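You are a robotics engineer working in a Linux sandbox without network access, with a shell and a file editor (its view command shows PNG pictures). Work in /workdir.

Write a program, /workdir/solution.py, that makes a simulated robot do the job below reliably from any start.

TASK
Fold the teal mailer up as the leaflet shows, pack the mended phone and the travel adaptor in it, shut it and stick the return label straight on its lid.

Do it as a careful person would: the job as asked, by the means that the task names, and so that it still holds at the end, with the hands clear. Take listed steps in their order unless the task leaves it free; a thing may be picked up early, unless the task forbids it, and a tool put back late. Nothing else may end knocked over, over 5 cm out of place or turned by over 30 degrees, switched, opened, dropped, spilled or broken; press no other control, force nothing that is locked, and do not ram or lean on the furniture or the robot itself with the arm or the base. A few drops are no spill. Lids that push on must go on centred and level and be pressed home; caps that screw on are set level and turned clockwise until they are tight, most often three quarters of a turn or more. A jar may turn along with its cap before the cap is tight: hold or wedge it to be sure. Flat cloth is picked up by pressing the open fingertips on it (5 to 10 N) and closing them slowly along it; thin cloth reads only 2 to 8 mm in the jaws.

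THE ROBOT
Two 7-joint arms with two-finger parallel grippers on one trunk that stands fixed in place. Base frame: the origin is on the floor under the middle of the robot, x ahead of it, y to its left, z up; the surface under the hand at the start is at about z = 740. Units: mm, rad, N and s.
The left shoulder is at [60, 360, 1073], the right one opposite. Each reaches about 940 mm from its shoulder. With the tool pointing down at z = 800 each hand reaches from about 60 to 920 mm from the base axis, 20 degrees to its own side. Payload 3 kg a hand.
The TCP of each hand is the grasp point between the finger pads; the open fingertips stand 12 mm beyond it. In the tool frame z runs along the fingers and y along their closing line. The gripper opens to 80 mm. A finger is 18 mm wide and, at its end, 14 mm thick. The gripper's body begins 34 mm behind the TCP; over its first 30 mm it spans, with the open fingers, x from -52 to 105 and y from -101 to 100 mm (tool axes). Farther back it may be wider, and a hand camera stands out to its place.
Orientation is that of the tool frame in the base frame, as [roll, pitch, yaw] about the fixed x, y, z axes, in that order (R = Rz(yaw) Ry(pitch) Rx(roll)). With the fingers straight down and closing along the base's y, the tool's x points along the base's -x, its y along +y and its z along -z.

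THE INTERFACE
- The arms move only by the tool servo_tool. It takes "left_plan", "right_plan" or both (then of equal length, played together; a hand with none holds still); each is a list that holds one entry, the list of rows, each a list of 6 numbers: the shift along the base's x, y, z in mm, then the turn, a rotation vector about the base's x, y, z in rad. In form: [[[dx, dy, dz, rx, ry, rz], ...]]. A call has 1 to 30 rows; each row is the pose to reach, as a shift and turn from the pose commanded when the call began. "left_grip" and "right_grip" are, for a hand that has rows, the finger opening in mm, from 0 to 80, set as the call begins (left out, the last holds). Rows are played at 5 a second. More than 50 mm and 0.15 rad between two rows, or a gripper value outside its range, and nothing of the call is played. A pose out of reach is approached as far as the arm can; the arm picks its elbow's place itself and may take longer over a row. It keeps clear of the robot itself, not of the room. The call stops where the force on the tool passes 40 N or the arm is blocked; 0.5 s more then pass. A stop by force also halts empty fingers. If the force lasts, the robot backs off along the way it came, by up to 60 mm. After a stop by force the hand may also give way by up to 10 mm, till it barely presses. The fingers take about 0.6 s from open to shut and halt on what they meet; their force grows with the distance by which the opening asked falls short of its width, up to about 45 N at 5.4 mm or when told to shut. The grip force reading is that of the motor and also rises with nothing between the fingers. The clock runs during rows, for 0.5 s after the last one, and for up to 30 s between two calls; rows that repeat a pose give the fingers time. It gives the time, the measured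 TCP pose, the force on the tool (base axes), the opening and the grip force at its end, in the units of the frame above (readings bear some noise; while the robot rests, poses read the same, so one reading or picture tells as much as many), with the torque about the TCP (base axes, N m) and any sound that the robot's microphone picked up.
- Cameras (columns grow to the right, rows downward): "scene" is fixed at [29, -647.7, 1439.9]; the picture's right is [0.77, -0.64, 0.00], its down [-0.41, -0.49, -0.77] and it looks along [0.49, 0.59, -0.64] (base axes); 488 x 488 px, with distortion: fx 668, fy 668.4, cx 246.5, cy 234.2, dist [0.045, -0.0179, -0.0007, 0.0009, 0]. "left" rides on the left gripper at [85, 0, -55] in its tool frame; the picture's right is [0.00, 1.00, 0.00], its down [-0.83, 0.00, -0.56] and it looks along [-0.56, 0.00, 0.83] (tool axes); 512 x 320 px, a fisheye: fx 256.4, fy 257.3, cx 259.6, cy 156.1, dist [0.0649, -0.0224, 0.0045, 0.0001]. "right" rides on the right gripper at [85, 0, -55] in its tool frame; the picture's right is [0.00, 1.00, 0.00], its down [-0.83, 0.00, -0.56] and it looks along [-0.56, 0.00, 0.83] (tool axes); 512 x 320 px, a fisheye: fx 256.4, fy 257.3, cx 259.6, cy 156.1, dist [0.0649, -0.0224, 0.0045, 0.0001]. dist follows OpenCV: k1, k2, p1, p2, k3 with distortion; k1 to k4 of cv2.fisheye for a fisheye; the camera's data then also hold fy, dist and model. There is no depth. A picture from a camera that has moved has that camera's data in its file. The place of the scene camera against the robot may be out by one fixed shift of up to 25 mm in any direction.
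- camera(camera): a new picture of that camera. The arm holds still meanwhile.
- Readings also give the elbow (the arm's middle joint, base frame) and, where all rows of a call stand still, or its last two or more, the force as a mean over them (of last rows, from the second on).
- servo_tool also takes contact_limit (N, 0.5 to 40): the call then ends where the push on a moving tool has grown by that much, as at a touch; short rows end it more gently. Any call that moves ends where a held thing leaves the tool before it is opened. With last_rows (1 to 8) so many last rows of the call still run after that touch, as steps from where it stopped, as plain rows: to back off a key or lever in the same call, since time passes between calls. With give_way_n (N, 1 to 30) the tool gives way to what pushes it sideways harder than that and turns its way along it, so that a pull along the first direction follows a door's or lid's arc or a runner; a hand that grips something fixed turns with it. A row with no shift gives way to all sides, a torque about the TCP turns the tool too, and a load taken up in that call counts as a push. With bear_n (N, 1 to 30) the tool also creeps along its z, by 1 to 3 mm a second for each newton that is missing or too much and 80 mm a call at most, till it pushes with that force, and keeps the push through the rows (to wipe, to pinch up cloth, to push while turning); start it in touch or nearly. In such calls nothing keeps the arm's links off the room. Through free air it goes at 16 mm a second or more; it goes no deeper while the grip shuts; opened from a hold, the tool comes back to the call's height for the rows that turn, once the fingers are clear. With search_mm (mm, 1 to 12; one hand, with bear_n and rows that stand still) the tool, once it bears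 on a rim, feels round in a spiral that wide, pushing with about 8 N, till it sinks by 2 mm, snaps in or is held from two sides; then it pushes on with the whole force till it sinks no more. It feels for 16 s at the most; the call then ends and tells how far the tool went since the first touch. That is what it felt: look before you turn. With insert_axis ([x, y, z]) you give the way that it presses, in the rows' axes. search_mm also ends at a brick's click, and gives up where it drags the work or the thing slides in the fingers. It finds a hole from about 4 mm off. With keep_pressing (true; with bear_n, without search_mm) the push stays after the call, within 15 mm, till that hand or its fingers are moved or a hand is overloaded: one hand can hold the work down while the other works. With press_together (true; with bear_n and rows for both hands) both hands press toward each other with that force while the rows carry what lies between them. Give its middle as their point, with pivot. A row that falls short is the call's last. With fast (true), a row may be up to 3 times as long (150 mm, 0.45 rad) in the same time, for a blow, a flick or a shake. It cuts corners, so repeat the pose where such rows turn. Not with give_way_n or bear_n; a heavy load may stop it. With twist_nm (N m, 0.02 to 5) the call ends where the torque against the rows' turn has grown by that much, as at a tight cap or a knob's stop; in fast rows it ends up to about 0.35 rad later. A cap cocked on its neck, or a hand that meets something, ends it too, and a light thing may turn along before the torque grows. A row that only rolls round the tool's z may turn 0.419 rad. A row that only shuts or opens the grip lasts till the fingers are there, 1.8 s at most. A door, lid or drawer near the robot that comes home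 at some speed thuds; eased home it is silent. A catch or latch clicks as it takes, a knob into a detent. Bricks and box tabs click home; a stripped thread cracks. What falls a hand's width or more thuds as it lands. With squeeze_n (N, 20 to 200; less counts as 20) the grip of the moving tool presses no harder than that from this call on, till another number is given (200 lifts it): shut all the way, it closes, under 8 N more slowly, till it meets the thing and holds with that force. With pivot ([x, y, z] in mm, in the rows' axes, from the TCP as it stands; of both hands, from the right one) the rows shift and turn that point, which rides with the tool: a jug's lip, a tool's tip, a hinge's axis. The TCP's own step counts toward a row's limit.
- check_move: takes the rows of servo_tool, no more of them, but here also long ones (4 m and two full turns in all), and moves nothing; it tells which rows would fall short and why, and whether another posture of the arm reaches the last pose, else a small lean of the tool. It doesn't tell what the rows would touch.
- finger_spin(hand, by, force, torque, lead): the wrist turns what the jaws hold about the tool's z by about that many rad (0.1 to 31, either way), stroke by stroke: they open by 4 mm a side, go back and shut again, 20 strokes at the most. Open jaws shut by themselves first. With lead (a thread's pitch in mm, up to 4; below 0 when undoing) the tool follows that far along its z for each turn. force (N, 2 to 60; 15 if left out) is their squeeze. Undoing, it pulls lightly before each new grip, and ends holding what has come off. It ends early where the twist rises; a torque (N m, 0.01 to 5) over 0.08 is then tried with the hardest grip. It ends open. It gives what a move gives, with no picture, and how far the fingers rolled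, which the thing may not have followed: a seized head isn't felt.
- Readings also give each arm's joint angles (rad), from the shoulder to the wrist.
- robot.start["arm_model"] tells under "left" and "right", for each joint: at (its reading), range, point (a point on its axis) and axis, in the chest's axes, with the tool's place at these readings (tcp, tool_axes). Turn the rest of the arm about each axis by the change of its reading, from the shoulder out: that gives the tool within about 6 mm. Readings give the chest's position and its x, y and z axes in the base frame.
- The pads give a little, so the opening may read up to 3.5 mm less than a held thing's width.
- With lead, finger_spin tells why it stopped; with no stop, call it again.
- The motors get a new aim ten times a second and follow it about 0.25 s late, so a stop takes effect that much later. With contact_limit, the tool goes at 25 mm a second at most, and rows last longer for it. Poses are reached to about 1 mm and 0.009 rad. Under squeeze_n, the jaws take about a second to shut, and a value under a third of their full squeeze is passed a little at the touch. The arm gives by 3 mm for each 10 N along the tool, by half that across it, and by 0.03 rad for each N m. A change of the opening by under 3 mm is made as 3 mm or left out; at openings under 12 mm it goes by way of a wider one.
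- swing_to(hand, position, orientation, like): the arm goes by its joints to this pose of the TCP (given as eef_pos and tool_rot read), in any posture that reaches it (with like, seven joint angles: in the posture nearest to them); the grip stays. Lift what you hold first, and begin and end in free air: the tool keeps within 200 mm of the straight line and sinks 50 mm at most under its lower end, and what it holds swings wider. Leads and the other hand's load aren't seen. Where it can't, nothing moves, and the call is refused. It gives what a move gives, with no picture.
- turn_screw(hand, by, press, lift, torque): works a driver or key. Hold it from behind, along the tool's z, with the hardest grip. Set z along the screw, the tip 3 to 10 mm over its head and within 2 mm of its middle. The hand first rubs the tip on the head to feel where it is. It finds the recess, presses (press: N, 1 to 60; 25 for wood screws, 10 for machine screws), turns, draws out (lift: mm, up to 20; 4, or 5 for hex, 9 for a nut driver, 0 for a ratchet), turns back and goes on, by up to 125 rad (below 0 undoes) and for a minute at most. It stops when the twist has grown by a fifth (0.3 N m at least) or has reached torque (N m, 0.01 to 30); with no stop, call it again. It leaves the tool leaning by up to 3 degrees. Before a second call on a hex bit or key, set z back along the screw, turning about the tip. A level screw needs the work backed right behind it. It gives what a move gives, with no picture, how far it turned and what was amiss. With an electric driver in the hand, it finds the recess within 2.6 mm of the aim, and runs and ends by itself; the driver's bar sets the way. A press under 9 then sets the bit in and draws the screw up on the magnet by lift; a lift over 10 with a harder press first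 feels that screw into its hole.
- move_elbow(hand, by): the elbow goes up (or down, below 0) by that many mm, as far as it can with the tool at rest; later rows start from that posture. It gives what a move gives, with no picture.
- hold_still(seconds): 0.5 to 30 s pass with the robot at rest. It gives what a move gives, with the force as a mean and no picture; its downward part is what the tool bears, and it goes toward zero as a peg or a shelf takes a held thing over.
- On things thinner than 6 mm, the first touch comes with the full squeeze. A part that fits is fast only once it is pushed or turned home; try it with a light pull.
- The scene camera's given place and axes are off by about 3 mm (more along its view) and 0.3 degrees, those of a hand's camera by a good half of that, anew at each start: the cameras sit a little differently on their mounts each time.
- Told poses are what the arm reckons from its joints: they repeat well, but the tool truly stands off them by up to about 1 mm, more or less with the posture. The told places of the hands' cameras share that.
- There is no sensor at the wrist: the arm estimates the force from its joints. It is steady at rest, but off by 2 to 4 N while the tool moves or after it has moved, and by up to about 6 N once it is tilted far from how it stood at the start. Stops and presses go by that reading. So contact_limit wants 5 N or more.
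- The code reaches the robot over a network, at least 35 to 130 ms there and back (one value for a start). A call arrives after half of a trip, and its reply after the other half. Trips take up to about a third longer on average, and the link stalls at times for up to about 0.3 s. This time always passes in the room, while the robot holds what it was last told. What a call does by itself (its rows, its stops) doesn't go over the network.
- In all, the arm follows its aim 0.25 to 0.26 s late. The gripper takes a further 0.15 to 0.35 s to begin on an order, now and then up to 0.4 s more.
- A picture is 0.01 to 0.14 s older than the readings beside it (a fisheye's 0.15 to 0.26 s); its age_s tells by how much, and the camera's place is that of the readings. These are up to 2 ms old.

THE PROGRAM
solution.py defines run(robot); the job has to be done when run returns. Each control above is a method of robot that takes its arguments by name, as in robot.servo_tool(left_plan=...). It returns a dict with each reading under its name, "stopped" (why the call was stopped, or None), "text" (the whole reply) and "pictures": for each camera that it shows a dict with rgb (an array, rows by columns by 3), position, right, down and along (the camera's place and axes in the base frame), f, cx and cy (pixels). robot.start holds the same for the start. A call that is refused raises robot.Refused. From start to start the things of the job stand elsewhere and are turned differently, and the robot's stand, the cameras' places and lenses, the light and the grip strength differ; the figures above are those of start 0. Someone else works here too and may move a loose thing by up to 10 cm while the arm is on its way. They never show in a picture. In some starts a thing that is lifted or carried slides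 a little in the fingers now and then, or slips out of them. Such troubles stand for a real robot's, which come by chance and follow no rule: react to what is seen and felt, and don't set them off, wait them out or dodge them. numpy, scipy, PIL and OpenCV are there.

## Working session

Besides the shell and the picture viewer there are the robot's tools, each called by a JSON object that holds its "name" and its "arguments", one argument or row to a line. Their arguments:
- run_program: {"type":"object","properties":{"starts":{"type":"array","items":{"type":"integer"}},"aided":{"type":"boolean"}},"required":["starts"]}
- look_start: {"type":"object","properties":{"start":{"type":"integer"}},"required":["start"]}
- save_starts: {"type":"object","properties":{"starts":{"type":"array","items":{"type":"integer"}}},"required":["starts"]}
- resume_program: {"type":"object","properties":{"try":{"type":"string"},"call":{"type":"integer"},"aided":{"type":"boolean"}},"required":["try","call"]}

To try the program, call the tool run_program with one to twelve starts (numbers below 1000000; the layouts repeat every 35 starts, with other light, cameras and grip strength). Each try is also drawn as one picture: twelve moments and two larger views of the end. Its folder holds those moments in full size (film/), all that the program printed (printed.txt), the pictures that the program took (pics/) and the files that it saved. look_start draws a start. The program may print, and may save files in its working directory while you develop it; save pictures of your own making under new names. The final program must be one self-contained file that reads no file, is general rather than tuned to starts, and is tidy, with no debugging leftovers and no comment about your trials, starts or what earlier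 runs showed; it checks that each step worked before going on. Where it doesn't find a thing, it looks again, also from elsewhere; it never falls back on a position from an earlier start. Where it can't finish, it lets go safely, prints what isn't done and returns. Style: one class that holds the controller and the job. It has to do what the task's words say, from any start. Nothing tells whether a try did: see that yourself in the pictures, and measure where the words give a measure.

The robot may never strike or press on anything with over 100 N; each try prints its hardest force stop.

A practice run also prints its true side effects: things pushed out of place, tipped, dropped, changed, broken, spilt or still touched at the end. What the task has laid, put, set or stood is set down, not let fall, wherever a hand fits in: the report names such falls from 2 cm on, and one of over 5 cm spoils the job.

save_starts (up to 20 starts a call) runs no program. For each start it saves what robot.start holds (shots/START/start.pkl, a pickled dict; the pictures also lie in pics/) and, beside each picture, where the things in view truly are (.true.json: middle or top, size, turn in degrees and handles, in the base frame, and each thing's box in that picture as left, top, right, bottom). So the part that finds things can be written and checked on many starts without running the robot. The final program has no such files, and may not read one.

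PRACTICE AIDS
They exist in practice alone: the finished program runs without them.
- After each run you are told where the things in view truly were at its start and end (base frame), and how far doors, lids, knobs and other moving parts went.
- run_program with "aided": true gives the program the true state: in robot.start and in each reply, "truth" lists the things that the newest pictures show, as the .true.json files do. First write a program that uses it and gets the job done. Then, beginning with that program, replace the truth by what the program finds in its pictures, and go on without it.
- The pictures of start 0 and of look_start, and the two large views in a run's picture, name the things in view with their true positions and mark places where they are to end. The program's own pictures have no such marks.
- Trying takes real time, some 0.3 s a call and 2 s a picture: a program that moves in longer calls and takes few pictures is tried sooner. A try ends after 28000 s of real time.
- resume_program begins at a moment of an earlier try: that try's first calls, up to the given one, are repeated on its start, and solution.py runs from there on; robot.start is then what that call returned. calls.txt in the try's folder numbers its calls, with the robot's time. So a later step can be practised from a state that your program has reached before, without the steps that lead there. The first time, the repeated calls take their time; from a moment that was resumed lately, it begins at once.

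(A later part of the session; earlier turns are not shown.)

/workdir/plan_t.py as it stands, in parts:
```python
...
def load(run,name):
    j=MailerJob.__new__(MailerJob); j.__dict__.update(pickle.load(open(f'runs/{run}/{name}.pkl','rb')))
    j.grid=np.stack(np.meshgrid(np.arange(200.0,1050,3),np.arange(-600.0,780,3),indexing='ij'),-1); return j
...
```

```bash
cd /workdir && sed -n 430,670p src/e_job.py; cat dev.py mk2.py ed.py
```

```text
        self.move(hand, grip(-20, 4), step=15)
        self.jaws(hand, 0)
        self.check_pinch(hand)
        self.move(hand, bend[1:], step=12, turn_step=5, hold=35)
        self.move(hand, [grip(-55, 98), grip(-35, 64)], step=12, turn_step=5)
        self.release(hand, 40)
        self.withdraw(hand, 45)

    def shut_lid(self):
        """Takes lid and flap as a gable between open jaws, steers the flap in and presses home."""
        hand = 'right'

        def finger(point, lean, offset):
            return put(point, rx(lean) @ ry(8) @ tool(0), (0, offset, 12))

        def on_flap(lid, flap, up, off):
            return apply(self.lid(lid) @ at(15, 99.6) @ rx(flap), vec(0, up, -1.5 - off))

        def sweep(lid, flap, off=0):
            over = lid + flap > 90
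            return finger(on_flap(lid, flap, 49 - 11 * over, off), 0, 45 - 12 * over)

        def gable(lid, lean, opening=38, flap=119):
            a = np.radians(lid - lean)
            b = np.radians(180 - flap) - a
            depth = (38 - 1.5 / np.cos(a) - 1.5 / np.cos(b)) / (np.tan(a) + np.tan(b))
            return finger(on_flap(lid, flap, depth / np.cos(b) + 1.5 * np.tan(b), 0), lean,
                          opening / 2)

        def press(lid, opening=62):
            return finger(apply(self.lid(lid), vec(15, 68, -1.5)), 30, -opening / 2)

        self.move(hand, at(z=40) @ sweep(-35, 66, 8), 64)
        self.move(hand, [sweep(-35, 66, 8), sweep(-26, 78), sweep(-18, 90)], step=8)
        self.move(hand, [sweep(-20, 105), sweep(-25, 115)], step=6)
        self.move(hand, [gable(-12, -8, 64, 118), gable(0, -12, 64)], step=5)
        for opening in (50, 38):
            self.move(hand, gable(0, -12, opening), opening, step=3, hold=2)
        self.jaws('left', 28)
        self.move('left', [at(*way) @ self.here('left') for way in ((0, -10, 32), (-70, -50, 60))],
                  step=20)
        self.home('left')
        for lids in ((10, 20, 30), (40, 50), (56, 62)):
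            self.move(hand, [gable(lid, max(lid - 30, lid / 2 - 12)) for lid in lids],
                      step=8, turn_step=4)
        self.move(hand, press(65, 50), 50, step=3)
        self.move(hand, press(70), 62, step=3)
        self.move(hand, [press(78), press(86)], step=4)
        self.move(hand, press(91), step=1.5)
        self.move(hand, press(96), step=1, hold=40)
        self.lift(hand, 60)
        self.folds['flap'] = 88
        self.look(hand, lid=(90, 8))
        self.demand('lid', 85, 97)

    # ---------------------------------------------------------------- the label

    @staticmethod
    def on_label(bend, opening=0, out=2, z=0, tilt=0):
        """A pinch on the label's near left corner, in the frame of the label lying flat.

        Its near third is bent up by bend, and the rest is tilted up about its far edge.
        """
        tab = 21.3 + out
        return put((-36, 32 - 42.7 * cosd(tilt) - tab * cosd(bend),
                    z + 42.7 * sind(tilt) + tab * sind(bend)), rx(42) @ tool(0), (0, opening / 2, 1))

    def take_label(self):
        """Bends the label's free corner up, pinches it and twists it off the liner."""
        hand, pinch = 'right', self.on_label
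        for _ in range(4):
            self.reach(hand, [self.things['label'] @ at(10, -80, 200) @ tool(270, 10)], 80,
                       frame=np.eye(4))
            self.things['label'] = self.seek('label', [self.picture(hand)])
            frame = self.things['label'] @ at(z=THINGS['label'][2])
            self.reach(hand, [pinch(0, 26, 30, 40), pinch(0, 26, 24, -5), pinch(45)], 26, frame=frame)
            seen = self.fit_thing('label', [self.picture(hand)], self.things['label'])
            if seen is not None and norm(step_to(seen, self.things['label'])[:2]) < 4:
                break
        self.move(hand, [pinch(0, 26, 24, -5), pinch(0, 26, 0, -5)], step=10, frame=frame)
        self.move(hand, [pinch(bend, 26, bend / 30) for bend in (0, 15, 30, 43)], step=3, frame=frame)
        free = self.force(hand)
        self.move(hand, pinch(45, 12, 1), 12, step=3, frame=frame)
        self.move(hand, pinch(48), 0, step=2, hold=4, frame=frame)
        middle = at(*pinch(48)[:3, 3])
        for twist in (3, 3, 4, 5, 3, 6, 4, 7):
            for y, z in ((-5, 2), (-3, 8), (-3, 14)):
                self.move(hand, at(0, y, z) @ middle @ ry(twist) @ inv(middle) @ pinch(48),
                          step=2, turn_step=2, hold=3, frame=frame)
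                if z > 2 and norm(self.force(hand) - free) > 6.5:
                    break
            else:
                self.move(hand, at(0, -10, 60) @ pinch(48), step=15, frame=frame)
                return
            self.move(hand, at(0, 1, -1) @ pinch(48), step=3, frame=frame)
        raise Trouble('the label does not come off')

    def label_offset(self, place):
        """How the label that is being laid lies against its place, as the left camera sees it."""
        outline = raised(loop(rect(-44, 44, -10, 32), 3), 0)
        x, share = self.fit(
            [self.picture('left')],
            lambda x: [apply(place @ flat(*x[:3]) @ at(y=32) @ rx(-12 - x[3]) @ at(y=-32), outline)],
            (6, 6, 8, 4), 'bright', (12, 9, 6, 4, 3, 3))
        if share < 0.3:
            raise Trouble('the label is not in the hand')
        return flat(*x[:3])

    def stick_label(self):
        """Lays the label on the lid, tacks it with the left hand and presses all of it on."""
        hand, other = 'right', 'left'

        def lay(*tilts):
            return [self.on_label(48, tilt=tilt) for tilt in tilts]

        def tack(x, y, z):
            return put((x, y, z), rx(-30) @ tool(90), (9, 0, 12))

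        place = frame = self.box @ at(20, 1, 64.5)
        self.reach(hand, [at(z=50) @ lay(52)[0], *lay(0)], frame=frame)
        self.reach(other, [at(35, 110, 150) @ tool(270, 34)], 80, frame=place)
        for last in (False, False, True):
            self.move(hand, at(z=6) @ lay(52)[0], step=15, frame=frame)
            self.move(hand, lay(52, 40, 30, 20, 10), step=4, frame=frame)
            offset = self.label_offset(place)
            if last or (norm(offset[:2, 3]) < 3.5 and abs(yaw_of(offset)) < 1.5):
                break
            self.move(hand, lay(30, 52), step=8, frame=frame)
            frame = place @ inv(offset) @ inv(place) @ frame
        self.move(hand, lay(4), step=4, frame=frame)
        self.move(other, at(-130, 110, 170) @ tool(270, 10), frame=place)
        self.reach(other, [tack(-110, 90, 70), tack(-20, 40, 30), tack(-20, 24, 0)], 0, frame=place)
        self.move(other, [tack(-20, 40, 30), tack(-20, 24, 8)], step=15, frame=place)
        self.move(other, tack(-20, 24, -3), step=2, hold=3, frame=place)
        self.move(hand, self.on_label(48, 8, 4, 1, 4), 8, step=2, hold=3, frame=frame)
        self.move(hand, self.on_label(48, 8, 22, 1, 4), step=3, frame=frame)
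        clear = self.on_label(48, 8, 60, 1, 4)
        self.move(hand, [clear, at(150, -20, 30) @ clear], frame=frame)
        self.home(hand)
        self.lift(other, 30)
        self.move(other, put((0, 0, 12), tool(90)), step=20, frame=place)
        for y, way in ((21, 1), (0, -1), (-21, 1)):
            for x in (-29 * way, 0, 29 * way):
                self.move(other, put((x, y, 5), tool(90)), step=12, frame=place)
                self.move(other, put((x, y, y / 25 - 4), tool(90)), step=2.5, hold=1, frame=place)
                self.lift(other, 9)
        self.look(other, lid=(90, 8))
        self.demand('lid', 85, 97)
        self.reach(other, [at(-10, 0, 170) @ tool(180, 10)])
        base = at(20, 1, 64.5 - THINGS['label'][2])
        seen = self.fit_thing('label', [self.picture(other)], self.box @ base)
        if seen is None or abs(yaw_of(inv(self.box) @ seen)) > 5:
            raise Trouble('the label does not lie straight on the lid')
        self.home(other)

    def clear_table(self):
        self.lay_out()
        for name in sorted(('phone', 'adaptor'), key=lambda name: -self.things[name][0, 3]):
            self.park(name)

    # ---------------------------------------------------------------- the whole job

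    def clear_hand(self, hand):
        """Sets down what a hand carries, opens it and takes it up and away."""
        with suppress(Trouble, self.robot.Refused):
            if self.width(hand) > 35 and self.last[hand + '_grasp_force'] > 15:
                self.lift(hand, self.TABLE + 12 - self.aim[hand][2, 3], contact_limit=8)
        with suppress(Trouble, self.robot.Refused):
            self.jaws(hand, min(self.width(hand) + 16, 80))
        with suppress(Trouble, self.robot.Refused):
            if self.aim[hand][2, 3] < 900:
                self.withdraw(hand, 40)
            self.rise(hand, self.travel_height)

    def recover(self):
        """Frees the hands, but for a sound hold on the front wall, and finds the mailer anew."""
        if self.holder and not 1.2 < self.width(self.holder) < 5.5:
            self.holder = None
        for hand in SIDE:
            if hand != self.holder:
                self.clear_hand(hand)
        if self.folds.get('front', 0) > 30:
            if not self.holder:
                self.home('right')
            loose = self.folds['right inner'] < 70 and not self.holder
            doubts = {name: (angle, 8) for name, angle in self.folds.items()}
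            self.look(OTHER[self.holder or 'right'],
                      **{**doubts, **({'front': (60, 12), 'back': (69, 12)} if loose else {})})

    def stages(self):
        return {
            'find the things': [self.survey],
            'make room on the table': [self.clear_table],
            'fold the front wall': [self.bring_blank, self.fold_front],
            'fold the back wall': [self.fold_back],
            'turn in the left ears': [self.left_ears],
            'turn in the right ears': [self.right_ears],
            'lock the right wall': [self.raise_right, self.clamp_left, self.roll_right],
            'lock the left wall': [self.raise_left, self.roll_left],
            'open the lid wide': [self.open_lid],
            'pack the phone': [self.pack_phone],
            'pack the adaptor': [self.pack_adaptor],
            'fold the left wing': [self.left_wing],
            'fold the right wing': [self.right_wing],
            'shut the lid': [self.hold_side, self.fold_flap, self.shut_lid],
            'stick the label on': [self.take_label, self.stick_label]}

    def attempt(self, name, steps):
        """Does a stage, with up to three goes; tells whether it worked."""
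        for go in range(3):
            try:
                if go:
                    self.recover()
                for step in steps:
                    step()
                return True
            except (Trouble, self.robot.Refused) as trouble:
                print(f'Trouble while trying to {name}: {trouble}')
        return False

    def work(self):
        stages = self.stages()
        for number, (name, steps) in enumerate(stages.items()):
            if not self.attempt(name, steps):
                for hand in SIDE:
                    self.clear_hand(hand)
                print('Not done:', ', '.join(list(stages)[number:]))
                return
        print('The mailer is folded, packed, shut and labelled.')


def run(robot):
    MailerJob(robot).work()

import pickle,base64,traceback,os,time
np.set_printoptions(precision=1,suppress=True,linewidth=200)
LONG={'front':'front wall','back':'back wall','lid':'lid','flap':'tuck flap'}
for _h in SIDE: LONG.update({_h+' front ear':_h+' front ear',_h+' back ear':_h+' back ear',_h+' wing':_h+' lid wing',_h+' outer':_h+' outer wall',_h+' top':_h+' wall top',_h+' inner':_h+' inner wall'})
TRUE={'phone':'mended phone','adaptor':'travel adaptor','label':'return label'}
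class Spy:
    def __init__(s,r,job): s.r=r; s.job=job; s.start=r.start; s.Refused=r.Refused
    def __getattr__(s,name):
        def call(**kw):
            j=s.job
            try: out=getattr(s.r,name)(**kw)
            except s.Refused as e: j.log('refused',name,str(e)[:80]); raise
            j.n+=1
            for t in out.get('truth') or []: j.th[t['name']]=dict(t,n=j.n)
            ex=[l[:200] for l in out['text'].split('\n') if l and not l.startswith(('left_','right_','chest','clock','left joints allow','right joints allow','stops so'))]
            if name!='camera':
                if ex: j.log('#',ex)
                j.calls.append((j.n,name,{h:(j.box,out[h+'_eef_pos'],out[h+'_tool_rot'],out[h+'_ft_force'],out[h+'_width']) for h in SIDE if h+'_plan' in kw or kw.get('hand')==h},sys._getframe(1).f_back and [f.name+':'+str(f.lineno) for f in traceback.extract_stack() if f.name not in('go','move','call','run','jaws','lift')][-2:]))
            return out
        return call
import sys
class Dev(MailerJob):
    def log(s,*a): print(f'[{s.n}]',*a,file=LOGF,flush=True)
    def view_of(s,hand,picture):
        v=super().view_of(hand,picture); v.raw=(hand,picture,s.last and {k:x for k,x in s.last.items() if k not in('pictures','truth','text')}); v.n=s.n; return v
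    def keep(s,kind,views,**kw):
        pickle.dump(dict(kind=kind,step=s.step,views=[v.raw for v in views],box=s.box,folds=dict(s.folds),mount=dict(s.mount),truth=dict(s.th),things=dict(s.things),**kw),open(f'see_{s.n:03d}_{kind}.pkl','wb'))
    def err(s,P,name):
        t=s.th.get(name)
        if P is None or not t: return 'none'
        T=at(*t['centre'][:2],740)@rz(t['yaw']); d=inv(T)@P; m={'mended phone':180,'travel adaptor':90}.get(name,360)
        return '(%.1f %.1f %.1f)'%(*d[:2,3],(yaw_of(d)+m/2)%m-m/2)+('' if t['n']>=s.n-1 else 'old')
    def fit(s,*a,**k):
        r=super().fit(*a,**k); s.share=r[1]; return r
    def measure(s,views,doubts):
        s.keep('measure',views,doubts=doubts); e0=s.err(s.box,'teal mailer'); ok=super().measure(views,doubts); o=[]
        for n,l in LONG.items():
            t=s.th.get('teal mailer '+l)
            if t and t['n']>=s.n-1 and (abs(t['now']-s.folds.get(n,0))>4 or n in(doubts or {})): o.append(f"{n}={s.folds.get(n,0):.0f}/{t['now']:.0f}")
        s.log('measure',ok,f'{max(s.shares):.2f}',s.shares[1:],e0,'->',s.err(s.box,'teal mailer'),*o); s.shares=[]; return ok
    def fit_mailer(s,*a):
        r=super().fit_mailer(*a); s.shares=getattr(s,'shares',[])+[round(float(r[0]),2)]; return r
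    def find_blank(s,views):
        p=super().find_blank(views); s.log('blank',f'{s.share:.2f}',s.err(p,'teal mailer'),None if p is None else (p[:2,3],round(yaw_of(p)))); return p
    def calibrate(s,views):
        s.keep('calibrate',views); super().calibrate(views); s.log('calibrated',f'{s.share:.2f}',s.err(s.box,'teal mailer'),*[m[:3,3] for m in s.mount.values()])
    def map_table(s,views):
        s.keep('map',views); super().map_table(views); s.log('edge %.0f end %.0f'%(s.edge,s.end))
    def fit_thing(s,name,views,pose):
        if len(views)==1: s.keep(name,views,pose=pose)
        p=super().fit_thing(name,views,pose); s.log(name,f'{s.share:.2f}',s.err(p,TRUE[name]),pose[:2,3]); return p
    def label_offset(s,place):
        p=super().label_offset(place); s.log('label offset',f'{s.share:.2f}',p[:2,3],round(yaw_of(p),1),s.err(place@p,'return label')); return p
    def A(s,tag,cam='scene'):
        s.robot.camera(camera=cam); o=[]
        for n,l in LONG.items():
            t=s.th.get('teal mailer '+l)
            if t and t['n']==s.n and abs(t['now'])>3: o.append(''.join(w[0] for w in n.split()).replace('f','F' if n=='front' else 'K' if n=='flap' else 'f')+'=%.1f'%t['now'])
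        s.log(tag,*o,s.err(s.box,'teal mailer'),*[f"{h[0]}{apply(inv(s.box),apply(s.pose(h),vec(0,0,12)))} F{norm(s.force(h)):.0f} w{s.width(h):.0f}" for h in SIDE])
    def posture_for(s,hand,path):
        r=super().posture_for(hand,path)
        if r[1]<0.75 and sys._getframe(1).f_code.co_name=='reach': s.log('posture',hand,round(r[1],2))
        return r
    def stages(s):
        S=super().stages(); names=[f.__name__ for v in S.values() for f in v]; s.began=False
        if FIRST=='experiment': return {'experiment':[lambda: experiment(s)]}
        def wrapped(f):
            def g():
                n=f.__name__
                if not s.began and n!=FIRST: return
                s.began=True; s.step=n; s.save(n)
                s.log('==',n,round(s.last['clock']),round(time.time()-T0))
                try: f()
                except Trouble as e:
                    s.log('TROUBLE',e,[f'{f.name}:{f.lineno}' for f in traceback.extract_tb(e.__traceback__)][1:4])
                    for c in('scene','left','right'): s.robot.camera(camera=c)
                    s.A('state'); raise
            return g
        keep=names[names.index(FIRST):names.index(LAST)+1]
        return {k:[wrapped(f) for f in v] for k,v in S.items() if any(f.__name__ in keep for f in v)}
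    def recover(s):
        s.save('recover'); s.log('recover'); super().recover()
    def save(s,n):
        while os.path.exists(n+'.pkl'): n+='_'
        pickle.dump({n:v for n,v in s.__dict__.items() if n not in('robot','last','grid','calls','began')},open(n+'.pkl','wb'))
def run(robot):
    global LOGF,T0; LOGF=open('log.txt','w'); j=Dev(robot); j.n=0; j.th={}; j.step='start'; T0=time.time()
    if STATE: j.__dict__.update(pickle.loads(base64.b64decode(STATE)))
    j.robot=Spy(robot,j); j.calls=[]; j.last=robot.start; j.aim={h:j.pose(h) for h in SIDE} if FIRST=="experiment" else j.aim
    try: j.work(); j.save('end')
    finally: pickle.dump(j.calls,open('calls.pkl','wb'))
"""python3 mk2.py first last [run_folder [pklname]] : dev build"""
import sys,glob,pickle,base64,zlib
first,last=sys.argv[1:3]; src=''.join(open(f).read() for f in sorted(glob.glob('src/*.py'))); state=None
if len(sys.argv)>3:
    d=glob.glob(f'runs/*{sys.argv[3]}')[0]; raw=open(f'{d}/{sys.argv[4] if len(sys.argv)>4 else first}.pkl','rb').read()
    state=base64.b64encode(zlib.compress(raw)).decode(); print('resume',d.split('/')[1],'call',pickle.loads(raw)['n'],len(state))
open('solution.py','w').write(src+open('dev.py').read().replace('base64.b64decode(STATE)','__import__("zlib").decompress(base64.b64decode(STATE))')+f'\nFIRST,LAST={first!r},{last!r}\nSTATE={state!r}\n')
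"""helpers for editing src"""
import glob
def rep(a,b,n=1):
    hits=[(p,open(p).read()) for p in glob.glob('src/*.py')+['dev.py']]; hits=[(p,s) for p,s in hits if a in s]
    assert sum(s.count(a) for p,s in hits)==n,(a[:60],[(p,s.count(a)) for p,s in hits])
    for p,s in hits: open(p,'w').write(s.replace(a,b))
def cut(a,b,new):
    """replace from a up to (not including) b"""
    hits=[(p,open(p).read()) for p in glob.glob('src/*.py')+['dev.py']]; hits=[(p,s) for p,s in hits if a in s]
    assert len(hits)==1 and hits[0][1].count(a)==1,(a,len(hits)); p,s=hits[0]; i=s.index(a); j=len(s) if b is None else s.index(b,i+1); open(p,'w').write(s[:i]+new+s[j:])
```

```bash
cd /workdir && cat src/c_eyes.py
```

```text
    # ---------------------------------------------------------------- pictures

    def hand_balls(self, hand, own):
        """Balls (middle and radius) that wrap a hand, and its arm unless it is the viewer's."""
        half = self.last[hand + '_width'] / 2
        balls = [(0, side * (half + y), z, r) for side in (-1, 1)
                 for y, z, r in ((7, 4, 14), (10, -12, 17), (13, -28, 20))]
        balls += [(0, y, z, 35) for y in range(-75, 76, 25) for z in (-60, -95)]
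        if not own:
            balls += [(85, 0, -55, 28), (50, 0, -70, 20), (-37, 0, -55, 26),
                      (0, 0, -150, 75), (0, 0, -210, 75)]
        balls = np.array(balls, float)
        balls[:, :3] = apply(self.pose(hand), balls[:, :3])
        arm = self.arm_balls(hand, np.array([self.last[hand + '_joint angles']]))[0]
        return balls if own else np.vstack([balls, raised(arm, 80)])

    def view_of(self, hand, picture):
        """A picture as colour maps, balanced on the grey of the table, with its camera."""
        rgb = np.asarray(picture['rgb'], np.float32)
        grey = (np.ptp(rgb, axis=2) < 0.28 * rgb.max(2)) & (rgb.max(2) > 80)
        white = np.median(rgb[grey], 0) if grey.sum() > 500 else rgb.mean()
        red, green, blue = np.moveaxis(rgb / white, 2, 0)
        bright = (red + green + blue) / 3
        slope = np.hypot(*np.gradient(np.log(cv2.GaussianBlur(bright, (0, 0), 1.2) + 0.05)))
        camera = at(*picture['position'])
        camera[:3, :3] = np.array([picture[axis] for axis in ('right', 'down', 'along')]).T
        return SimpleNamespace(
            hand=hand, camera=camera, dist=picture['dist'],
            focal=vec(picture['f'], picture['fy']),
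            middle=vec(picture['cx'], picture['cy']) - 0.5,
            balls=np.vstack([self.hand_balls(h, h == hand) for h in SIDE]),
            maps={'teal': green - red - 2 * np.maximum(blue - green - 0.03, 0),
                  'orange': red - green, 'dark': 1 - blue, 'bright': bright,
                  'busy': cv2.dilate(slope, np.ones((5, 5), np.uint8))})

    def picture(self, hand):
        return self.view_of(hand, self.robot.camera(camera=hand)['pictures'][hand])

    def project(self, view, points):
        p = apply(inv(view.camera @ self.mount[view.hand]), points)
        r = norm(p[:, :2], axis=1) + 1e-9
        angle = np.arctan2(r, p[:, 2])
        angle = np.minimum(angle, 1.5)
        bent = angle * np.polyval([*view.dist[::-1], 1], angle ** 2)
        return view.middle + view.focal * p[:, :2] * (bent / r)[:, None]

    def in_sight(self, view, points):
        """Which points lie in the picture and are not hidden by the robot."""
        pixels = self.project(view, points)
        seen = ((pixels > 4) & (pixels < vec(*view.maps['teal'].shape[::-1]) - 5)).all(1)
        rays = points[seen] - view.camera[:3, 3]
        length = norm(rays, axis=1, keepdims=True)
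        middles = view.balls[:, :3] - view.camera[:3, 3]
        ahead = rays / length @ middles.T
        nearest = np.clip(ahead, 0, length)
        miss = (middles ** 2).sum(1) - 2 * nearest * ahead + nearest ** 2
        seen[seen] = (miss > view.balls[:, 3] ** 2).all(1)
        return seen

    def sample(self, views, colour, points):
        """A colour at points in space, blended over the views; nan where none shows them."""
        total, weight = np.zeros((2, len(points)))
        for view in views:
            share = self.in_sight(view, points) / norm(points - view.camera[:3, 3], axis=1) ** 8
            pixels = self.project(view, points)
            total += share * map_coordinates(view.maps[colour], pixels.T[::-1], order=1)
            weight += share
        return total / np.where(weight > 0, weight, np.nan)

    def chart(self, views, colour, height):
        """The colour over the chart of the table, at a height above it."""
        points = raised(self.grid.reshape(-1, 2), self.TABLE + height)
        return self.sample(views, colour, points).reshape(self.grid.shape[:2])

    def match(self, chart, weights, radius, yaws):
        """The pose at which a pattern (weights by points in its frame) fits a chart best."""
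        span = np.arange(-(radius // self.CELL), radius // self.CELL + 1) * self.CELL
        patch = np.stack(np.meshgrid(span, span, indexing='ij'), -1)
        chart = np.nan_to_num(chart).astype(np.float32)
        best = (-np.inf, None)
        for yaw in yaws:
            kernel = weights(apply(rz(-yaw), patch)).astype(np.float32)
            score = cv2.filter2D(chart, -1, kernel, borderType=cv2.BORDER_CONSTANT)
            cell = np.unravel_index(score.argmax(), score.shape)
            if score[cell] > best[0]:
                best = score[cell], at(z=self.TABLE) @ flat(*self.grid[cell], yaw)
        return best

    def cover(self, view, faces):
        """Where the faces that are turned to the camera lie in the picture, in half pixels."""
        mask = np.zeros(np.multiply(view.maps['teal'].shape, 2), np.uint8)
        loops = [self.project(view, face).astype(np.float32) for face in faces]
        facing = [cv2.contourArea(points, True) < 0 for points in loops]
        for points, shown in zip(loops, facing):
            if shown:
                cv2.fillPoly(mask, [np.round(points * 16).astype(np.int32)], 1, shift=3)
        return mask, loops, facing

    def edges(self, view, faces, colour, reach):
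        """Seeks the outline of the faces in a picture, up to reach pixels from where it should be.

        Gives the points' numbers, the outward normals, the offsets found and the share found.
        """
        mask, loops, facing = self.cover(view, faces)
        mask = cv2.morphologyEx(mask, cv2.MORPH_CLOSE, np.ones((5, 5), np.uint8))
        tangents = np.vstack([np.roll(p, -1, 0) - np.roll(p, 1, 0) for p in loops])
        normals = tangents[:, ::-1] * (-1, 1) / (norm(tangents, axis=1, keepdims=True) + 1e-9)
        pixels = np.vstack(loops)

        def profile(image, offsets, scale=1):
            spots = pixels[:, None] + normals[:, None] * offsets[:, None]
            return map_coordinates(image, (spots * scale).T[::-1], order=1, mode='nearest').T

        covered = profile(mask, vec(-2, 1.5, 3.5), 2)
        index = np.flatnonzero(np.repeat(facing, [len(p) for p in loops])
                               & (covered == (1, 0, 0)).all(1)
                               & self.in_sight(view, np.vstack(faces)))
        pixels, normals = pixels[index], normals[index]
        offsets = np.arange(-reach - 2, reach + 2.1, 0.5)
        values = profile(view.maps[colour], offsets)
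        fall = np.maximum(values[:, :-4] - values[:, 4:], 0)
        offsets, rows = offsets[2:-2], np.arange(len(index))
        likely = fall * np.exp(-(offsets / reach) ** 2 / 2)
        if colour == 'teal':
            likely *= np.clip(1.5 - values[:, 4:] / (fall + 1e-3), 0, 1)
        peak = likely[:, 2:-2].argmax(1) + 2
        near = peak[:, None] + np.arange(-2, 3)
        weight = fall[rows[:, None], near] ** 2 + 1e-9
        found = (weight * offsets[near]).sum(1) / weight.sum(1)
        good = likely[rows, peak] > 0.06
        return index[good], normals[good], found[good], len(index)

    def fit(self, views, model, spread, colour, reaches=(16, 12, 8, 5, 4, 3, 3)):
        """Fits model(x), a list of faces, to its outline in the views; x is 0 +- spread.

        Gives x and the share of the outline that lies where it should.
        """
        x, prior = np.zeros(len(spread)), np.diag(1 / np.square(spread))
        for reach in reaches:
            faces = model(x)
            found = [self.edges(view, faces, colour, reach) for view in views]

            def outward(state):
                points = np.vstack(model(state))
                return np.concatenate([(self.project(view, points[index]) * normals).sum(1)
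                                       for view, (index, normals, _, _) in zip(views, found)])

            now = outward(x)
            slopes = np.array([(outward(x + d) - now) / 0.05 for d in np.eye(len(x)) * 0.05]).T
            offsets, change = np.concatenate([f[2] for f in found]), np.zeros(len(x))
            for _ in range(6):
                miss = offsets - slopes @ change
                weighted = slopes.T / (1 + (miss / (reach / 4)) ** 2) ** 2 / reach
                known = weighted @ slopes + prior
                change = np.linalg.solve(known, weighted @ offsets - prior @ x)
            x = x + change
        model(x)
        share = (np.abs(miss) < 1.5).sum() / max(sum(f[3] for f in found), 20)
        return x, share

    # ---------------------------------------------------------------- finding things

    @staticmethod
    def mailer_faces(pose, folds):
        """Both faces of each panel, with the creases folded by these angles."""
        poses, faces = {None: pose @ at(z=1.5)}, []
        for name, (parent, point, axis, outline) in PANELS.items():
            poses[name] = poses[parent] @ at(*point) @ turn(axis * folds.get(name, 0)) @ at(*-point)
            faces += [apply(poses[name], raised(outline, 1.5)),
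                      apply(poses[name], raised(outline[::-1], -1.5))]
        return faces

    def find_blank(self, views):
        """The pose of the flat blank, wherever it lies, or None."""
        mask = np.zeros((601, 601), np.uint8)
        for face in self.mailer_faces(at(300, 300), {}):
            cv2.fillPoly(mask, [face[:, 1::-1].round().astype(np.int32)], 1)
        pattern = 2.0 * mask - cv2.dilate(mask, np.ones((41, 41), np.uint8))
        chart = np.clip(self.chart(views, 'teal', 3) / 0.1 - 1.3, -1, 1)
        _, pose = self.match(chart, lambda p: map_coordinates(pattern, (p + 300).T, order=0).T,
                             300, range(0, 360, 5))
        x, share = self.fit(views, lambda x: self.mailer_faces(pose @ flat(*x), {})[::2],
                               (20, 20, 5), 'teal')
        return pose @ flat(*x) if share > 0.5 else None

    def calibrate(self, views):
        """Finds how each camera sits on its mount, from views of the flat blank from all round."""
        def model(x):
            for hand, part in zip(SIDE, x[3:].reshape(2, 6)):
                self.mount[hand] = at(*part[:3]) @ turn(part[3:])
            return self.mailer_faces(self.box @ flat(*x[:3]), {})[::2]

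        spread = (5, 5, 2) + (1.5, 1.5, 1.5, 0.35, 0.35, 0.35) * 2
        self.box = self.box @ flat(*self.fit(views, model, spread, 'teal', (6, 4, 3, 3))[0][:3])

    def find_thing(self, name, views, base=0, within=None):
        """The pose of the phone, the adaptor or the label, or None if the views don't show it.

        It lies base above the table, and within a mask of the chart if one is given.
        """
        half, radius, height, colour = THINGS[name]
        chart = self.chart(views, colour, base + height)

        def band(p, low, high, middle=np.eye(4), size=half):
            inside = (gap(p, middle, size) > low) & (gap(p, middle, size) <= high)
            return inside / inside.sum()

        if name == 'phone':
            chart, yaws, least = np.clip(chart / 0.3, 0, 1), range(0, 180, 6), 0.25

            def weights(p):
                return band(p, -4, 1) - band(p, -99, -9) - band(p, 14, 24)
        elif name == 'label':
            chart, yaws, least = np.clip(chart - 0.8, -0.4, 0.3), range(-180, 1, 5), 0.25

            def weights(p):
                feeder = band(p, -99, -3, at(0, 51), vec(60, 59)) * (gap(p, np.eye(4), half) > 4)
                return band(p, -99, -2) - feeder / feeder.sum()
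        else:
            plain = (chart > 0.55) & (self.chart(views, 'teal', base + height) < 0.08)
            level = cv2.blur(np.where(plain, chart, 0), (41, 41))
            level /= cv2.blur(plain * 1.0, (41, 41)) + 1e-6
            chart = np.where(plain, np.clip(chart / (level + 1e-6) - 1, -0.1, 0.3), 0)
            yaws, least = range(0, 180, 10), 0.07

            def weights(p):
                return band(p, -99, -2) - band(p, 3, 14)
        if within is not None:
            chart = np.where(within, chart, 0)
        score, pose = self.match(chart, weights, 130 if name == 'label' else 90, yaws)
        return self.fit_thing(name, views, pose @ at(z=base)) if score > least else None

    def fit_thing(self, name, views, pose):
        half, radius, height, colour = THINGS[name]
        outline = loop(rounded(*half, radius), 3)
        levels = (height, 2) if name == 'phone' else (height,)
        x, share = self.fit(
            views, lambda x: [apply(pose @ flat(*x), raised(outline, z)) for z in levels],
            (5, 5, 8), 'dark' if name == 'phone' else colour, (6, 5, 4, 3, 3))
        return pose @ flat(*x) if share > 0.45 else None

    def fit_mailer(self, views, pose, folds, changes):
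        """The share of the outline found, and the pose and folds that fit the views best."""
        names = list(PANELS)[1:]
        guess = vec(*(folds.get(name, 0) for name in names))
        spread = [5, 5, 2] + [changes.get(name, (0, 3))[1] for name in names]
        x, share = self.fit(
            views, lambda x: self.mailer_faces(pose @ flat(*x[:3]), dict(zip(names, guess + x[3:]))),
            spread, 'teal')
        return share, pose @ flat(*x[:3]), dict(zip(names, guess + x[3:]))

    def search_mailer(self, views, folds):
        """The pose, all round the one last known, at which the mailer covers the most teal."""
        points = np.vstack(self.mailer_faces(np.eye(4), folds)[::2])[::6]
        shifts = np.array([at(x, y) for x, y in product(range(-120, 121, 10), repeat=2)])
        best = (-np.inf, None)
        for yaw in range(-32, 33, 8):
            poses = self.box @ shifts @ rz(yaw)
            teal = self.sample(views, 'teal', apply(poses, points).reshape(-1, 3))
            score = np.nan_to_num(np.clip(teal / 0.1 - 1.3, -1, 1)).reshape(len(poses), -1).sum(1)
            if score.max() > best[0]:
                best = score.max(), poses[score.argmax()]
        return best[1]

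    def measure(self, views, changes):
        """Corrects the mailer's pose and folds by the views; tells whether it was where it should be.

        changes gives a likely angle and a doubt for each fold that has just been worked on.
        """
        hoped = {**self.folds, **{name: angle for name, (angle, _) in changes.items()}}
        undone = [{**hoped, name: self.folds.get(name, 0)} for name in changes] + [self.folds]
        fits = [self.fit_mailer(views, self.box, folds, changes)
                for folds in [hoped] + [folds for folds in undone if folds != hoped]]
        if max(fit[0] for fit in fits) < 0.65:
            fits.append(self.fit_mailer(views, self.search_mailer(views, hoped), hoped, changes))
        share, pose, folds = max(fits, key=lambda fit: fit[0] + 0.04 * (fit is fits[0]))
        if share < 0.5:
            return False
        shift = norm(step_to(self.box, pose)[:3])
        self.box, self.folds = pose, folds
        return shift < 20
```

```bash
cd /workdir && cat src/d_scene.py
```

```text
    # ---------------------------------------------------------------- the table

    def look_down(self, places, tilt=22, height=1110):
        """Pictures from high above; places gives x, y and the camera's azimuth for each hand."""
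        poses = {}
        for hand, (x, y, azimuth) in places.items():
            shoulder = vec(60, -360 * SIDE[hand])
            out = vec(x, y) - shoulder
            poses[hand] = at(*shoulder + out * min(1, 670 / norm(out)), height) @ tool(azimuth, tilt)
            self.rise(hand, 950)
        self.go(poses, dict.fromkeys(places, 80), frame=np.eye(4))
        return [self.picture(hand) for hand in places]

    def overview(self, x=500, y=20):
        return self.look_down({hand: (x, y - side * 220, 180) for hand, side in SIDE.items()})

    def locate_blank(self):
        """Looks for the flat blank from above it, then from other places."""
        x, y, _ = apply(self.box, vec(0, 42, 0))
        for place in ((np.clip(x - 40, 440, 620), np.clip(y, -60, 160)), (500, 20), (600, 60)):
            pose = self.find_blank(self.overview(*place))
            if pose is not None:
                self.box = pose
                return
        raise Trouble('the blank is not to be seen')

    def survey(self):
        """Finds everything on the table and tunes the cameras."""
        self.box = at(540, 20, self.TABLE)
        self.locate_blank()
        x, y, _ = apply(self.box, vec(0, 42, 0))
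        x, views = np.clip(x, 480, 620), []
        for places in ({'left': (x, y + 50, 100), 'right': (600, min(y - 400, -300), 260)},
                       {'left': (x - 40, y + 20, 180), 'right': (470, min(y - 400, -300), 180)},
                       {'left': (x, y - 20, 250), 'right': (470, min(y - 450, -350), 180)},
                       {'left': (470, max(y + 450, 400), 180), 'right': (x, y + 20, 110)},
                       {'left': (600, max(y + 400, 400), 100), 'right': (x, y - 50, 260)}):
            views += self.look_down(places, 20, 1080)
        self.calibrate(views)
        views += self.overview()
        self.map_table(views)

    def map_table(self, views):
        """Finds the table's ends, the loose things, and how much room there is toward the back."""
        x, y = self.grid[:, 0, 0], self.grid[0, :, 1]
        plain = np.nan_to_num(self.chart(views, 'bright', 0) + 2 * self.chart(views, 'orange', 0))

        def step_in(values, places, low, high):
            change = np.convolve(values, (1, 1, 0, -1, -1), 'same')
            peak = np.argmax(change * (places > low) * (places < high))
            weights = np.maximum(change[peak - 2:peak + 3], 0) ** 2
            return np.average(places[peak - 2:peak + 3], weights=weights + 1e-9)

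        self.edge = step_in(np.percentile(plain[:, np.abs(y) < 420], 60, axis=1), x, 260, 560)
        self.end = step_in(-np.median(plain[np.abs(x - self.edge - 220) < 200], 0), y, 380, 740)
        self.top = (self.grid[..., 0] > self.edge + 6) & (self.grid[..., 1] < self.end - 6)
        self.room = np.where(self.grid[..., 0] < 900, 99.0, 0)
        for name in ('label', 'phone', 'adaptor'):
            self.things[name] = self.seek(name, views)
        known = self.distance_from(self.occupied(list(self.things), blank=True)) < 24
        busy = np.fmin.reduce([self.chart([view], 'busy', 0) for view in views])
        blocked = ~(busy < 0.012) & ~known & (y < self.end - 24) & (x > self.edge + 300)[:, None]
        blocked = cv2.morphologyEx(blocked.astype(np.uint8), cv2.MORPH_OPEN,
                                   np.ones((1, 6), np.uint8))
        blocked = np.maximum.accumulate(blocked) > 0
        self.room = self.distance_from(blocked) - self.distance_from(~blocked)

    def footprint(self, name):
        """The pose and half sizes of the rectangle that a thing takes; the label's is its feeder's."""
        if name == 'label':
            return self.things[name] @ at(y=39), vec(60, 72)
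        return self.things[name], THINGS[name][0]

    def occupied(self, names, blank=False):
        mask = np.zeros(self.grid.shape[:2], np.uint8)
        for face in self.mailer_faces(self.box, self.folds) if blank else ():
            cells = (face[:, :2] - self.grid[0, 0]) / self.CELL
            cv2.fillPoly(mask, [cells[:, ::-1].round().astype(np.int32)], 1)
        for name in names:
            mask |= gap(self.grid, *self.footprint(name)) < 0
        return mask > 0

    def distance_from(self, mask):
        return cv2.distanceTransform((~mask).astype(np.uint8), cv2.DIST_L2, 5) * self.CELL

    def clearance(self, points, names):
        """How far points are from the named things and from what stands at the back."""
        cells = np.moveaxis((points - self.grid[0, 0]) / self.CELL, -1, 0)
        return np.min([map_coordinates(self.room, cells, order=1, mode='nearest')]
                      + [gap(points, *self.footprint(name)) for name in names], 0)

    def spot(self, name, views):
        """Where a loose thing lies on the table in these views, or None."""
        within = self.room > 0
        if name != 'label':
            others = [other for other in self.things if other != name]
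            within &= self.top & (self.distance_from(self.occupied(others)) > 3)
        return self.find_thing(name, views, within=within)

    def seek(self, name, views):
        """Finds a loose thing in the views, or else in new ones from other places."""
        hand = 'right' if name == 'label' else 'left'
        for x, y in ((560, 300), (680, 250), (460, 420), (680, 450), (560, 100), (None, None)):
            pose = self.spot(name, views)
            if pose is not None:
                return pose
            if x is not None:
                self.reach(hand, [at(x, -SIDE[hand] * y, 1060) @ tool(180, 20)], 80, frame=np.eye(4))
                views = [self.picture(hand)]
        raise Trouble(f'the {name} is not to be seen')

    # ---------------------------------------------------------------- the phone and the adaptor

    def best_grip(self, name, grips, onward):
        """Of grips (in a thing's frame), the one with the most room for fingers, hand and arm."""
        others = [other for other in ('phone', 'adaptor') if other != name and other in self.things]
        half = self.width_of(name) / 2

        def worth(grip):
            pose = self.things[name] @ grip
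            fingers = apply(pose, raised(loop(rect(-10, 10, -half - 26, half + 26)), 0))[:, :2]
            body = apply(pose, raised(loop(HAND), -34))[:, :2]
            return (min(self.clearance(fingers, others).min(), 10) / 10
                    + min(self.clearance(body, ['label']).min(), 0) / 100
                    + self.posture_for('left', [pose @ at(z=-150), pose] + onward(grip))[1])

        return max(grips, key=worth)

    @staticmethod
    def width_of(name):
        return 2 * THINGS[name][0][0] + 2

    def pick(self, name, grips, onward):
        """Takes a thing with the left hand and lifts it; gives the grip in the thing's frame.

        onward(grip) is the way that the hand is to go with it.
        """
        hand, world = 'left', np.eye(4)
        for _ in range(6):
            grip = self.best_grip(name, grips, onward)
            pose = self.things[name] @ grip
            self.reach(hand, [at(z=110) @ pose, pose, at(z=80) @ pose] + onward(grip), 80,
                       frame=world)
            for above in (110, 32):
                self.move(hand, at(z=above) @ self.things[name] @ grip, frame=world)
                views = [self.picture(hand)]
                seen = self.fit_thing(name, views, self.things[name])
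                if seen is None:
                    self.things[name] = self.seek(name, views)
                    break
                self.things[name] = seen
            else:
                pose = self.things[name] @ grip
                self.move(hand, pose, min(self.width_of(name) + 22, 80), step=6, frame=world,
                          contact_limit=12)
                if not self.last['stopped']:
                    self.jaws(hand, 0)
                    self.lift(hand, 12, step=6)
                    if abs(self.width(hand) - self.width_of(name) + 2) < 6:
                        return grip
                    self.lift(hand, -12, step=6, contact_limit=8)
                self.jaws(hand, 80)
                self.lift(hand, 130)
                self.things[name] = self.seek(name, [self.picture(hand)])
        raise Trouble(f'the {name} could not be gripped')

    def carry_thing(self, name, grips, onward):
        """Picks a thing up and takes it along its way, anew if it slips out."""
        for _ in range(4):
            grip = self.pick(name, grips, onward)
            way = onward(grip)
            try:
                self.move('left', [at(z=30) @ self.aim['left']] + way[:-1], step=30,
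                          frame=np.eye(4), load=True)
                self.move('left', way[-1], step=7, frame=np.eye(4), load=True)
            except Trouble:
                if self.width('left') > 10:
                    raise
            if self.width('left') > 10:
                self.jaws('left', self.width_of(name) + 6, 4)
                self.lift('left', 90)
                return
            self.rise('left', 950)
            self.things[name] = self.seek(name, [self.picture('left')])
        raise Trouble(f'the {name} keeps slipping out')

    def lay_out(self):
        """Chooses where to fold: clear of the feeder, for work from the left and from the right."""
        pose, half = self.footprint('label')
        feeder = apply(pose, loop(rect(-half[0], half[0], -half[1], half[1])))
        self.left_line = max(80, feeder[:, 1].max() + 255)
        self.right_line = max(140, self.left_line, *(feeder[feeder[:, 0] < 640, 1] + 390))
        self.turn_spot = vec(self.edge + 170, max(self.left_line, 100))

    def work_area(self):
        """The distance of each place on the table from what the folding sweeps."""
        x, y = np.moveaxis(self.grid, -1, 0)
        folding = (x < 630) & (y < max(self.right_line + 235, self.left_line + 345))
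        turning = norm(self.grid - self.turn_spot, axis=-1) < 250
        return self.distance_from(folding | turning | (y < self.right_line + 140))

    def park(self, name):
        """Moves a thing out of the way of the folding, if it lies in it."""
        half, work = THINGS[name][0], self.work_area()
        if work[self.occupied([name])].min() > 12:
            return
        others = [other for other in self.things if other != name]
        x, y = np.moveaxis(self.grid, -1, 0)
        rooms = ((work, 20), (self.distance_from(~self.top), 30), (self.room, 70),
                 (self.distance_from(self.occupied([], blank=True)), 25),
                 (self.distance_from(self.occupied(others)), 45))
        ease = np.min([distance - wanted for distance, wanted in rooms], 0)
        ease = np.minimum(ease, 800 - np.hypot(x - 60, y - 360)).astype(np.float32)
        choices = []
        for yaw, size in ((0, half), (90, half[::-1])):
            least = cv2.erode(ease, np.ones((2 * size / self.CELL + 1).astype(int), np.uint8))
            score = np.minimum(least, 10) + (x + y) / 100
            choices.append((score.max(), flat(*self.grid.reshape(-1, 2)[score.argmax()], yaw)))
        goal = at(z=self.TABLE) @ max(choices, key=lambda choice: choice[0])[1]

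        def onward(grip):
            end = min((goal @ rz(a) @ grip for a in (0, 180)), key=lambda end: (
                abs(yaw_of(end) % 360 - 150)
                + abs(yaw_of(end) % 360 - yaw_of(self.things[name] @ grip) % 360) / 2))
            middle = between(self.things[name] @ grip, end, 0.5)
            return [at(z=42) @ middle, at(z=42) @ end, at(z=8) @ end, at(z=0.5) @ end]

        grips = [put((0, along, 5), tool(azimuth)) for azimuth in (90, 270)
                 for along in ((0, -35, 35) if name == 'phone' else (0,))]
        if name == 'adaptor':
            grips += [put((0, 0, 5), tool(azimuth)) for azimuth in (0, 180)]
        self.carry_thing(name, grips, onward)
        self.things[name] = self.seek(name, [self.picture('left')])

    # ---------------------------------------------------------------- bringing the blank

    @staticmethod
    def nook(x, y, camera, slack, z=0):
        """Shut fingertips standing in an inner corner of the blank's outline."""
        hx, hy = (8.8, 13) if camera % 180 == 0 else (13, 8.8)
        return put((x + np.sign(x) * (hx + slack), y + np.sign(y) * (hy + slack), z), tool(camera))

    def nooks_for(self, poses):
        """Two opposite inner corners by which the hands can slide the blank through the poses."""
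        gaps = self.clearance(apply(poses, BLANK[::3]), self.things).min(1)
        if gaps.min() < min(10, gaps[0] - 1):
            return None
        best, widest = None, 130
        for side, (x, y) in product((1, -1), ((-132, 53), (-78, 206))):
            corners = sorted([(side * 132, -53), (side * x, y)],
                             key=lambda corner: -apply(poses[4], vec(*corner))[1])
            plan, tips = {}, []
            for hand, corner in zip(SIDE, corners):
                for camera in sorted((0, 90, 180, 270), key=lambda camera: abs(wrap(
                        yaw_of(poses[4]) + camera - 180 - 10 * SIDE[hand])))[:2]:
                    path = poses @ self.nook(*corner, camera, 6)
                    places = path[:, :2, 3]
                    stretch = norm(places - (60, -360 * SIDE[hand]), axis=1)
                    if (np.abs(wrap(yaw_of(path) - 180 - 20 * SIDE[hand])).max() < 100
                            and 340 < stretch.min() and stretch.max() < 790
                            and places[:, 0].min() > self.edge + 3
                            and self.clearance(places, self.things).min() > 26
                            and self.clearance(apply(path, loop(HAND, 25)), ['label']).min() > -15
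                            and gap(apply(path, loop(HAND, 25)), *self.footprint('label')).min() > 10):
                        plan[hand] = (*corner, camera)
                        tips.append(places)
                        break
            if len(plan) == 2 and (tips[0] - tips[1])[:, 1].min() > widest:
                best, widest = plan, (tips[0] - tips[1])[:, 1].min()
        return best

    def next_stroke(self, goal):
        """The first of the fewest strokes that slide the blank to the goal: nooks and poses."""
        middle = at(y=42)
        start, goal = self.box @ middle, goal @ middle
        target = (*goal[:2, 3], 0)
        places = [target[:2]] + [tuple(self.turn_spot + shift)
                                 for shift in product((-35, 0, 35, 70), (-50, 0, 50))]
        queue, done = [], set()

        def branch(state, strokes, first):
            for place, rest in product(places + [state[:2]], range(-165, 181, 15)):
                if abs(wrap(rest - state[2])) <= 95 and (*place, rest) != state:
                    away = 0 if (*place, rest) == target else 0.6 + abs(rest) / 60 + (
                        norm(place - self.turn_spot) / 400)
                    heappush(queue, (strokes + away, len(done), strokes, state, (*place, rest), first))

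        firsts = []
        branch((*start[:2, 3], wrap(yaw_of(start) - yaw_of(goal))), 1, -1)
        for _ in range(6000):
            if not queue:
                break
            _, _, strokes, a, b, first = heappop(queue)
            if b in done:
                continue
            ends = np.linspace(a, (*b[:2], a[2] + wrap(b[2] - a[2])), 9)
            poses = np.array([at(z=self.TABLE) @ flat(x, y, rest + yaw_of(goal)) @ inv(middle)
                              for x, y, rest in ends])
            plan = self.nooks_for(poses)
            if plan:
                if first < 0:
                    first = len(firsts)
                    firsts.append((plan, poses))
                if b == target:
                    return firsts[first]
                done.add(b)
                branch(b, strokes + 1, first)
        return None

    def tug(self):
        """Drags the blank toward the open part of the table, under open fingertips."""
        middle = apply(self.box, vec(0, 42, 0))
        way = self.turn_spot - middle[:2]
        way *= min(1, 120 / norm(way))
        hand = 'left' if middle[1] > 0 else 'right'
        grip, world = put(middle, tool(180 + 20 * SIDE[hand])), np.eye(4)
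        self.home(OTHER[hand])
        self.reach(hand, [at(z=10) @ grip, at(*way) @ grip], 80, frame=world)
        self.move(hand, at(z=3) @ grip, step=2, frame=world)
        self.move(hand, self.aim[hand], hold=6, bear_n=10, frame=world)
        self.move(hand, at(*way) @ self.aim[hand], step=12, bear_n=10, frame=world)
        self.box = at(*way) @ self.box

    def slide(self, plan, poses):
        """Slides the blank through the poses between fingertips that stand in two nooks."""
        def tips(slack, z):
            return {hand: self.nook(*corner, slack, z + low[hand]) for hand, corner in plan.items()}

        low = dict.fromkeys(SIDE, 0)
        for hand, tip in tips(1, 1).items():
            self.reach(hand, [self.box @ tips(7, 120)[hand], *poses[::2] @ tip], 0, frame=np.eye(4))
        self.go(tips(7, 8))
        if not self.measure([self.picture(hand) for hand in SIDE], {}):
            return
        self.go(tips(7, -0.7), step=2.5)
        low = {hand: self.pose(hand)[2, 3] - self.TABLE - 12 for hand in SIDE}
        self.go(tips(7, 1))
        self.go(tips(1, 1), step=4)
        self.go({hand: poses @ tip for hand, tip in tips(1, 1).items()}, step=20, turn_step=6,
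                frame=np.eye(4))
        self.box = poses[-1]
        self.go({hand: [tips(5, 2)[hand], tips(5, 120)[hand]] for hand in SIDE})

    def bring_blank(self):
        """Slides the blank round till its front wall reaches over the table's edge."""
        goal = at(self.edge + 79, self.left_line, self.TABLE) @ rz(-90)
        self.home('left')
        for _ in range(12):
            self.locate_blank()
            miss = np.abs(step_to(self.box, goal))
            if miss[0] < 4 and miss[1] < 12 and np.degrees(miss[5]) < 2:
                return
            stroke = self.next_stroke(goal)
            with suppress(Trouble):
                self.slide(*stroke) if stroke else self.tug()
            self.folds = {}
        raise Trouble('the blank does not come to the edge')
```

```bash
cd /workdir && grep -h -o "# \[.*" runs/123*/log.txt | sed -E 's/[0-9.]+/N/g' | sort | uniq -c | sort -rn | cut -c1-330 | head -20; python3 - <<'E'
import pickle
print(pickle.load(open('v/labels.pkl','rb')))
E
```

```text
     14 # ['stopped in row N (right hand): the force on the tool passed its limit at N N (the readings are from after the stop); the commanded pose is now the measured one']
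     14 # ['heard: click']
      7 # ['stopped in row N (left hand): the force on the tool passed its limit at N N (the readings are from after the stop); the commanded pose is now the measured one']
      5 # ['stopped in row N (left hand): the held thing left the tool; the commanded pose is now the measured one']
      4 # ["right hand out of reach, approached as far as the arm can: row N (row N: the arm would meet the robot's body; short by N mm and N rad)"]
      3 # ['stopped in row N (right hand): the held thing left the tool; the commanded pose is now the measured one']
      3 # ['heard: click', 'stopped in row N (right hand): the force on the tool passed its limit at N N (the readings are from after the stop); the commanded pose is now the measured one']
      3 # ["stopped in row N (right hand): the force on the tool changed by as much as was asked; the commanded pose now lies on the row's line, as far along as the tool got"]
      2 # ['heard: thud']
      1 # ['stopped (right hand): the force on the tool passed its limit at N N (the readings are from after the stop); the commanded pose is now the measured one']
      1 # ['right hand out of reach, approached as far as the arm can: row N (row N: the arm is stretched; short by N mm and N rad)']
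      1 # ['right hand out of reach, approached as far as the arm can: row N (row N: joint N, N at its end (N is at the shoulder); short by N mm and N rad)']
      1 # ['heard: click', 'stopped in row N (left hand): the force on the tool passed its limit at N N (the readings are from after the stop); the commanded pose is now the measured one']
[(0, 414, -383, -66), (4, 418, -293, -128), (31, 439, -282, -62), (13, 440, -259, -101), (10, 452, -420, -63), (14, 458, -390, -90), (27, 460, -287, -88), (17, 475, -165, -80), (21, 478, -394, -60), (22, 519, -379, -78), (32, 521, -281, -114), (11, 524, -244, -108), (28, 537, -401, -51), (26, 538, -380, -90), (19, 540, -216, -70), (33, 546, -275, -81), (29, 552, -271, -72), (15, 552, -273, -57), (7, 573, -215, -112), (18, 591, -208, -98), (9, 605, -345, -121), (2, 608, -263, -122), (24, 626, -360, -86), (25, 646, -243, -84), (30, 649, -348, -104), (1, 664, -221, -106), (6, 670, -384, -75), (12, 672, -184, -115), (3, 673, -296, -97), (8, 687, -243, -118), (20, 699, -368, -69), (16, 719, -178, -65), (5, 720, -391, -55), (23, 753, -197, -117), (34, 775, -127, -128)]
```

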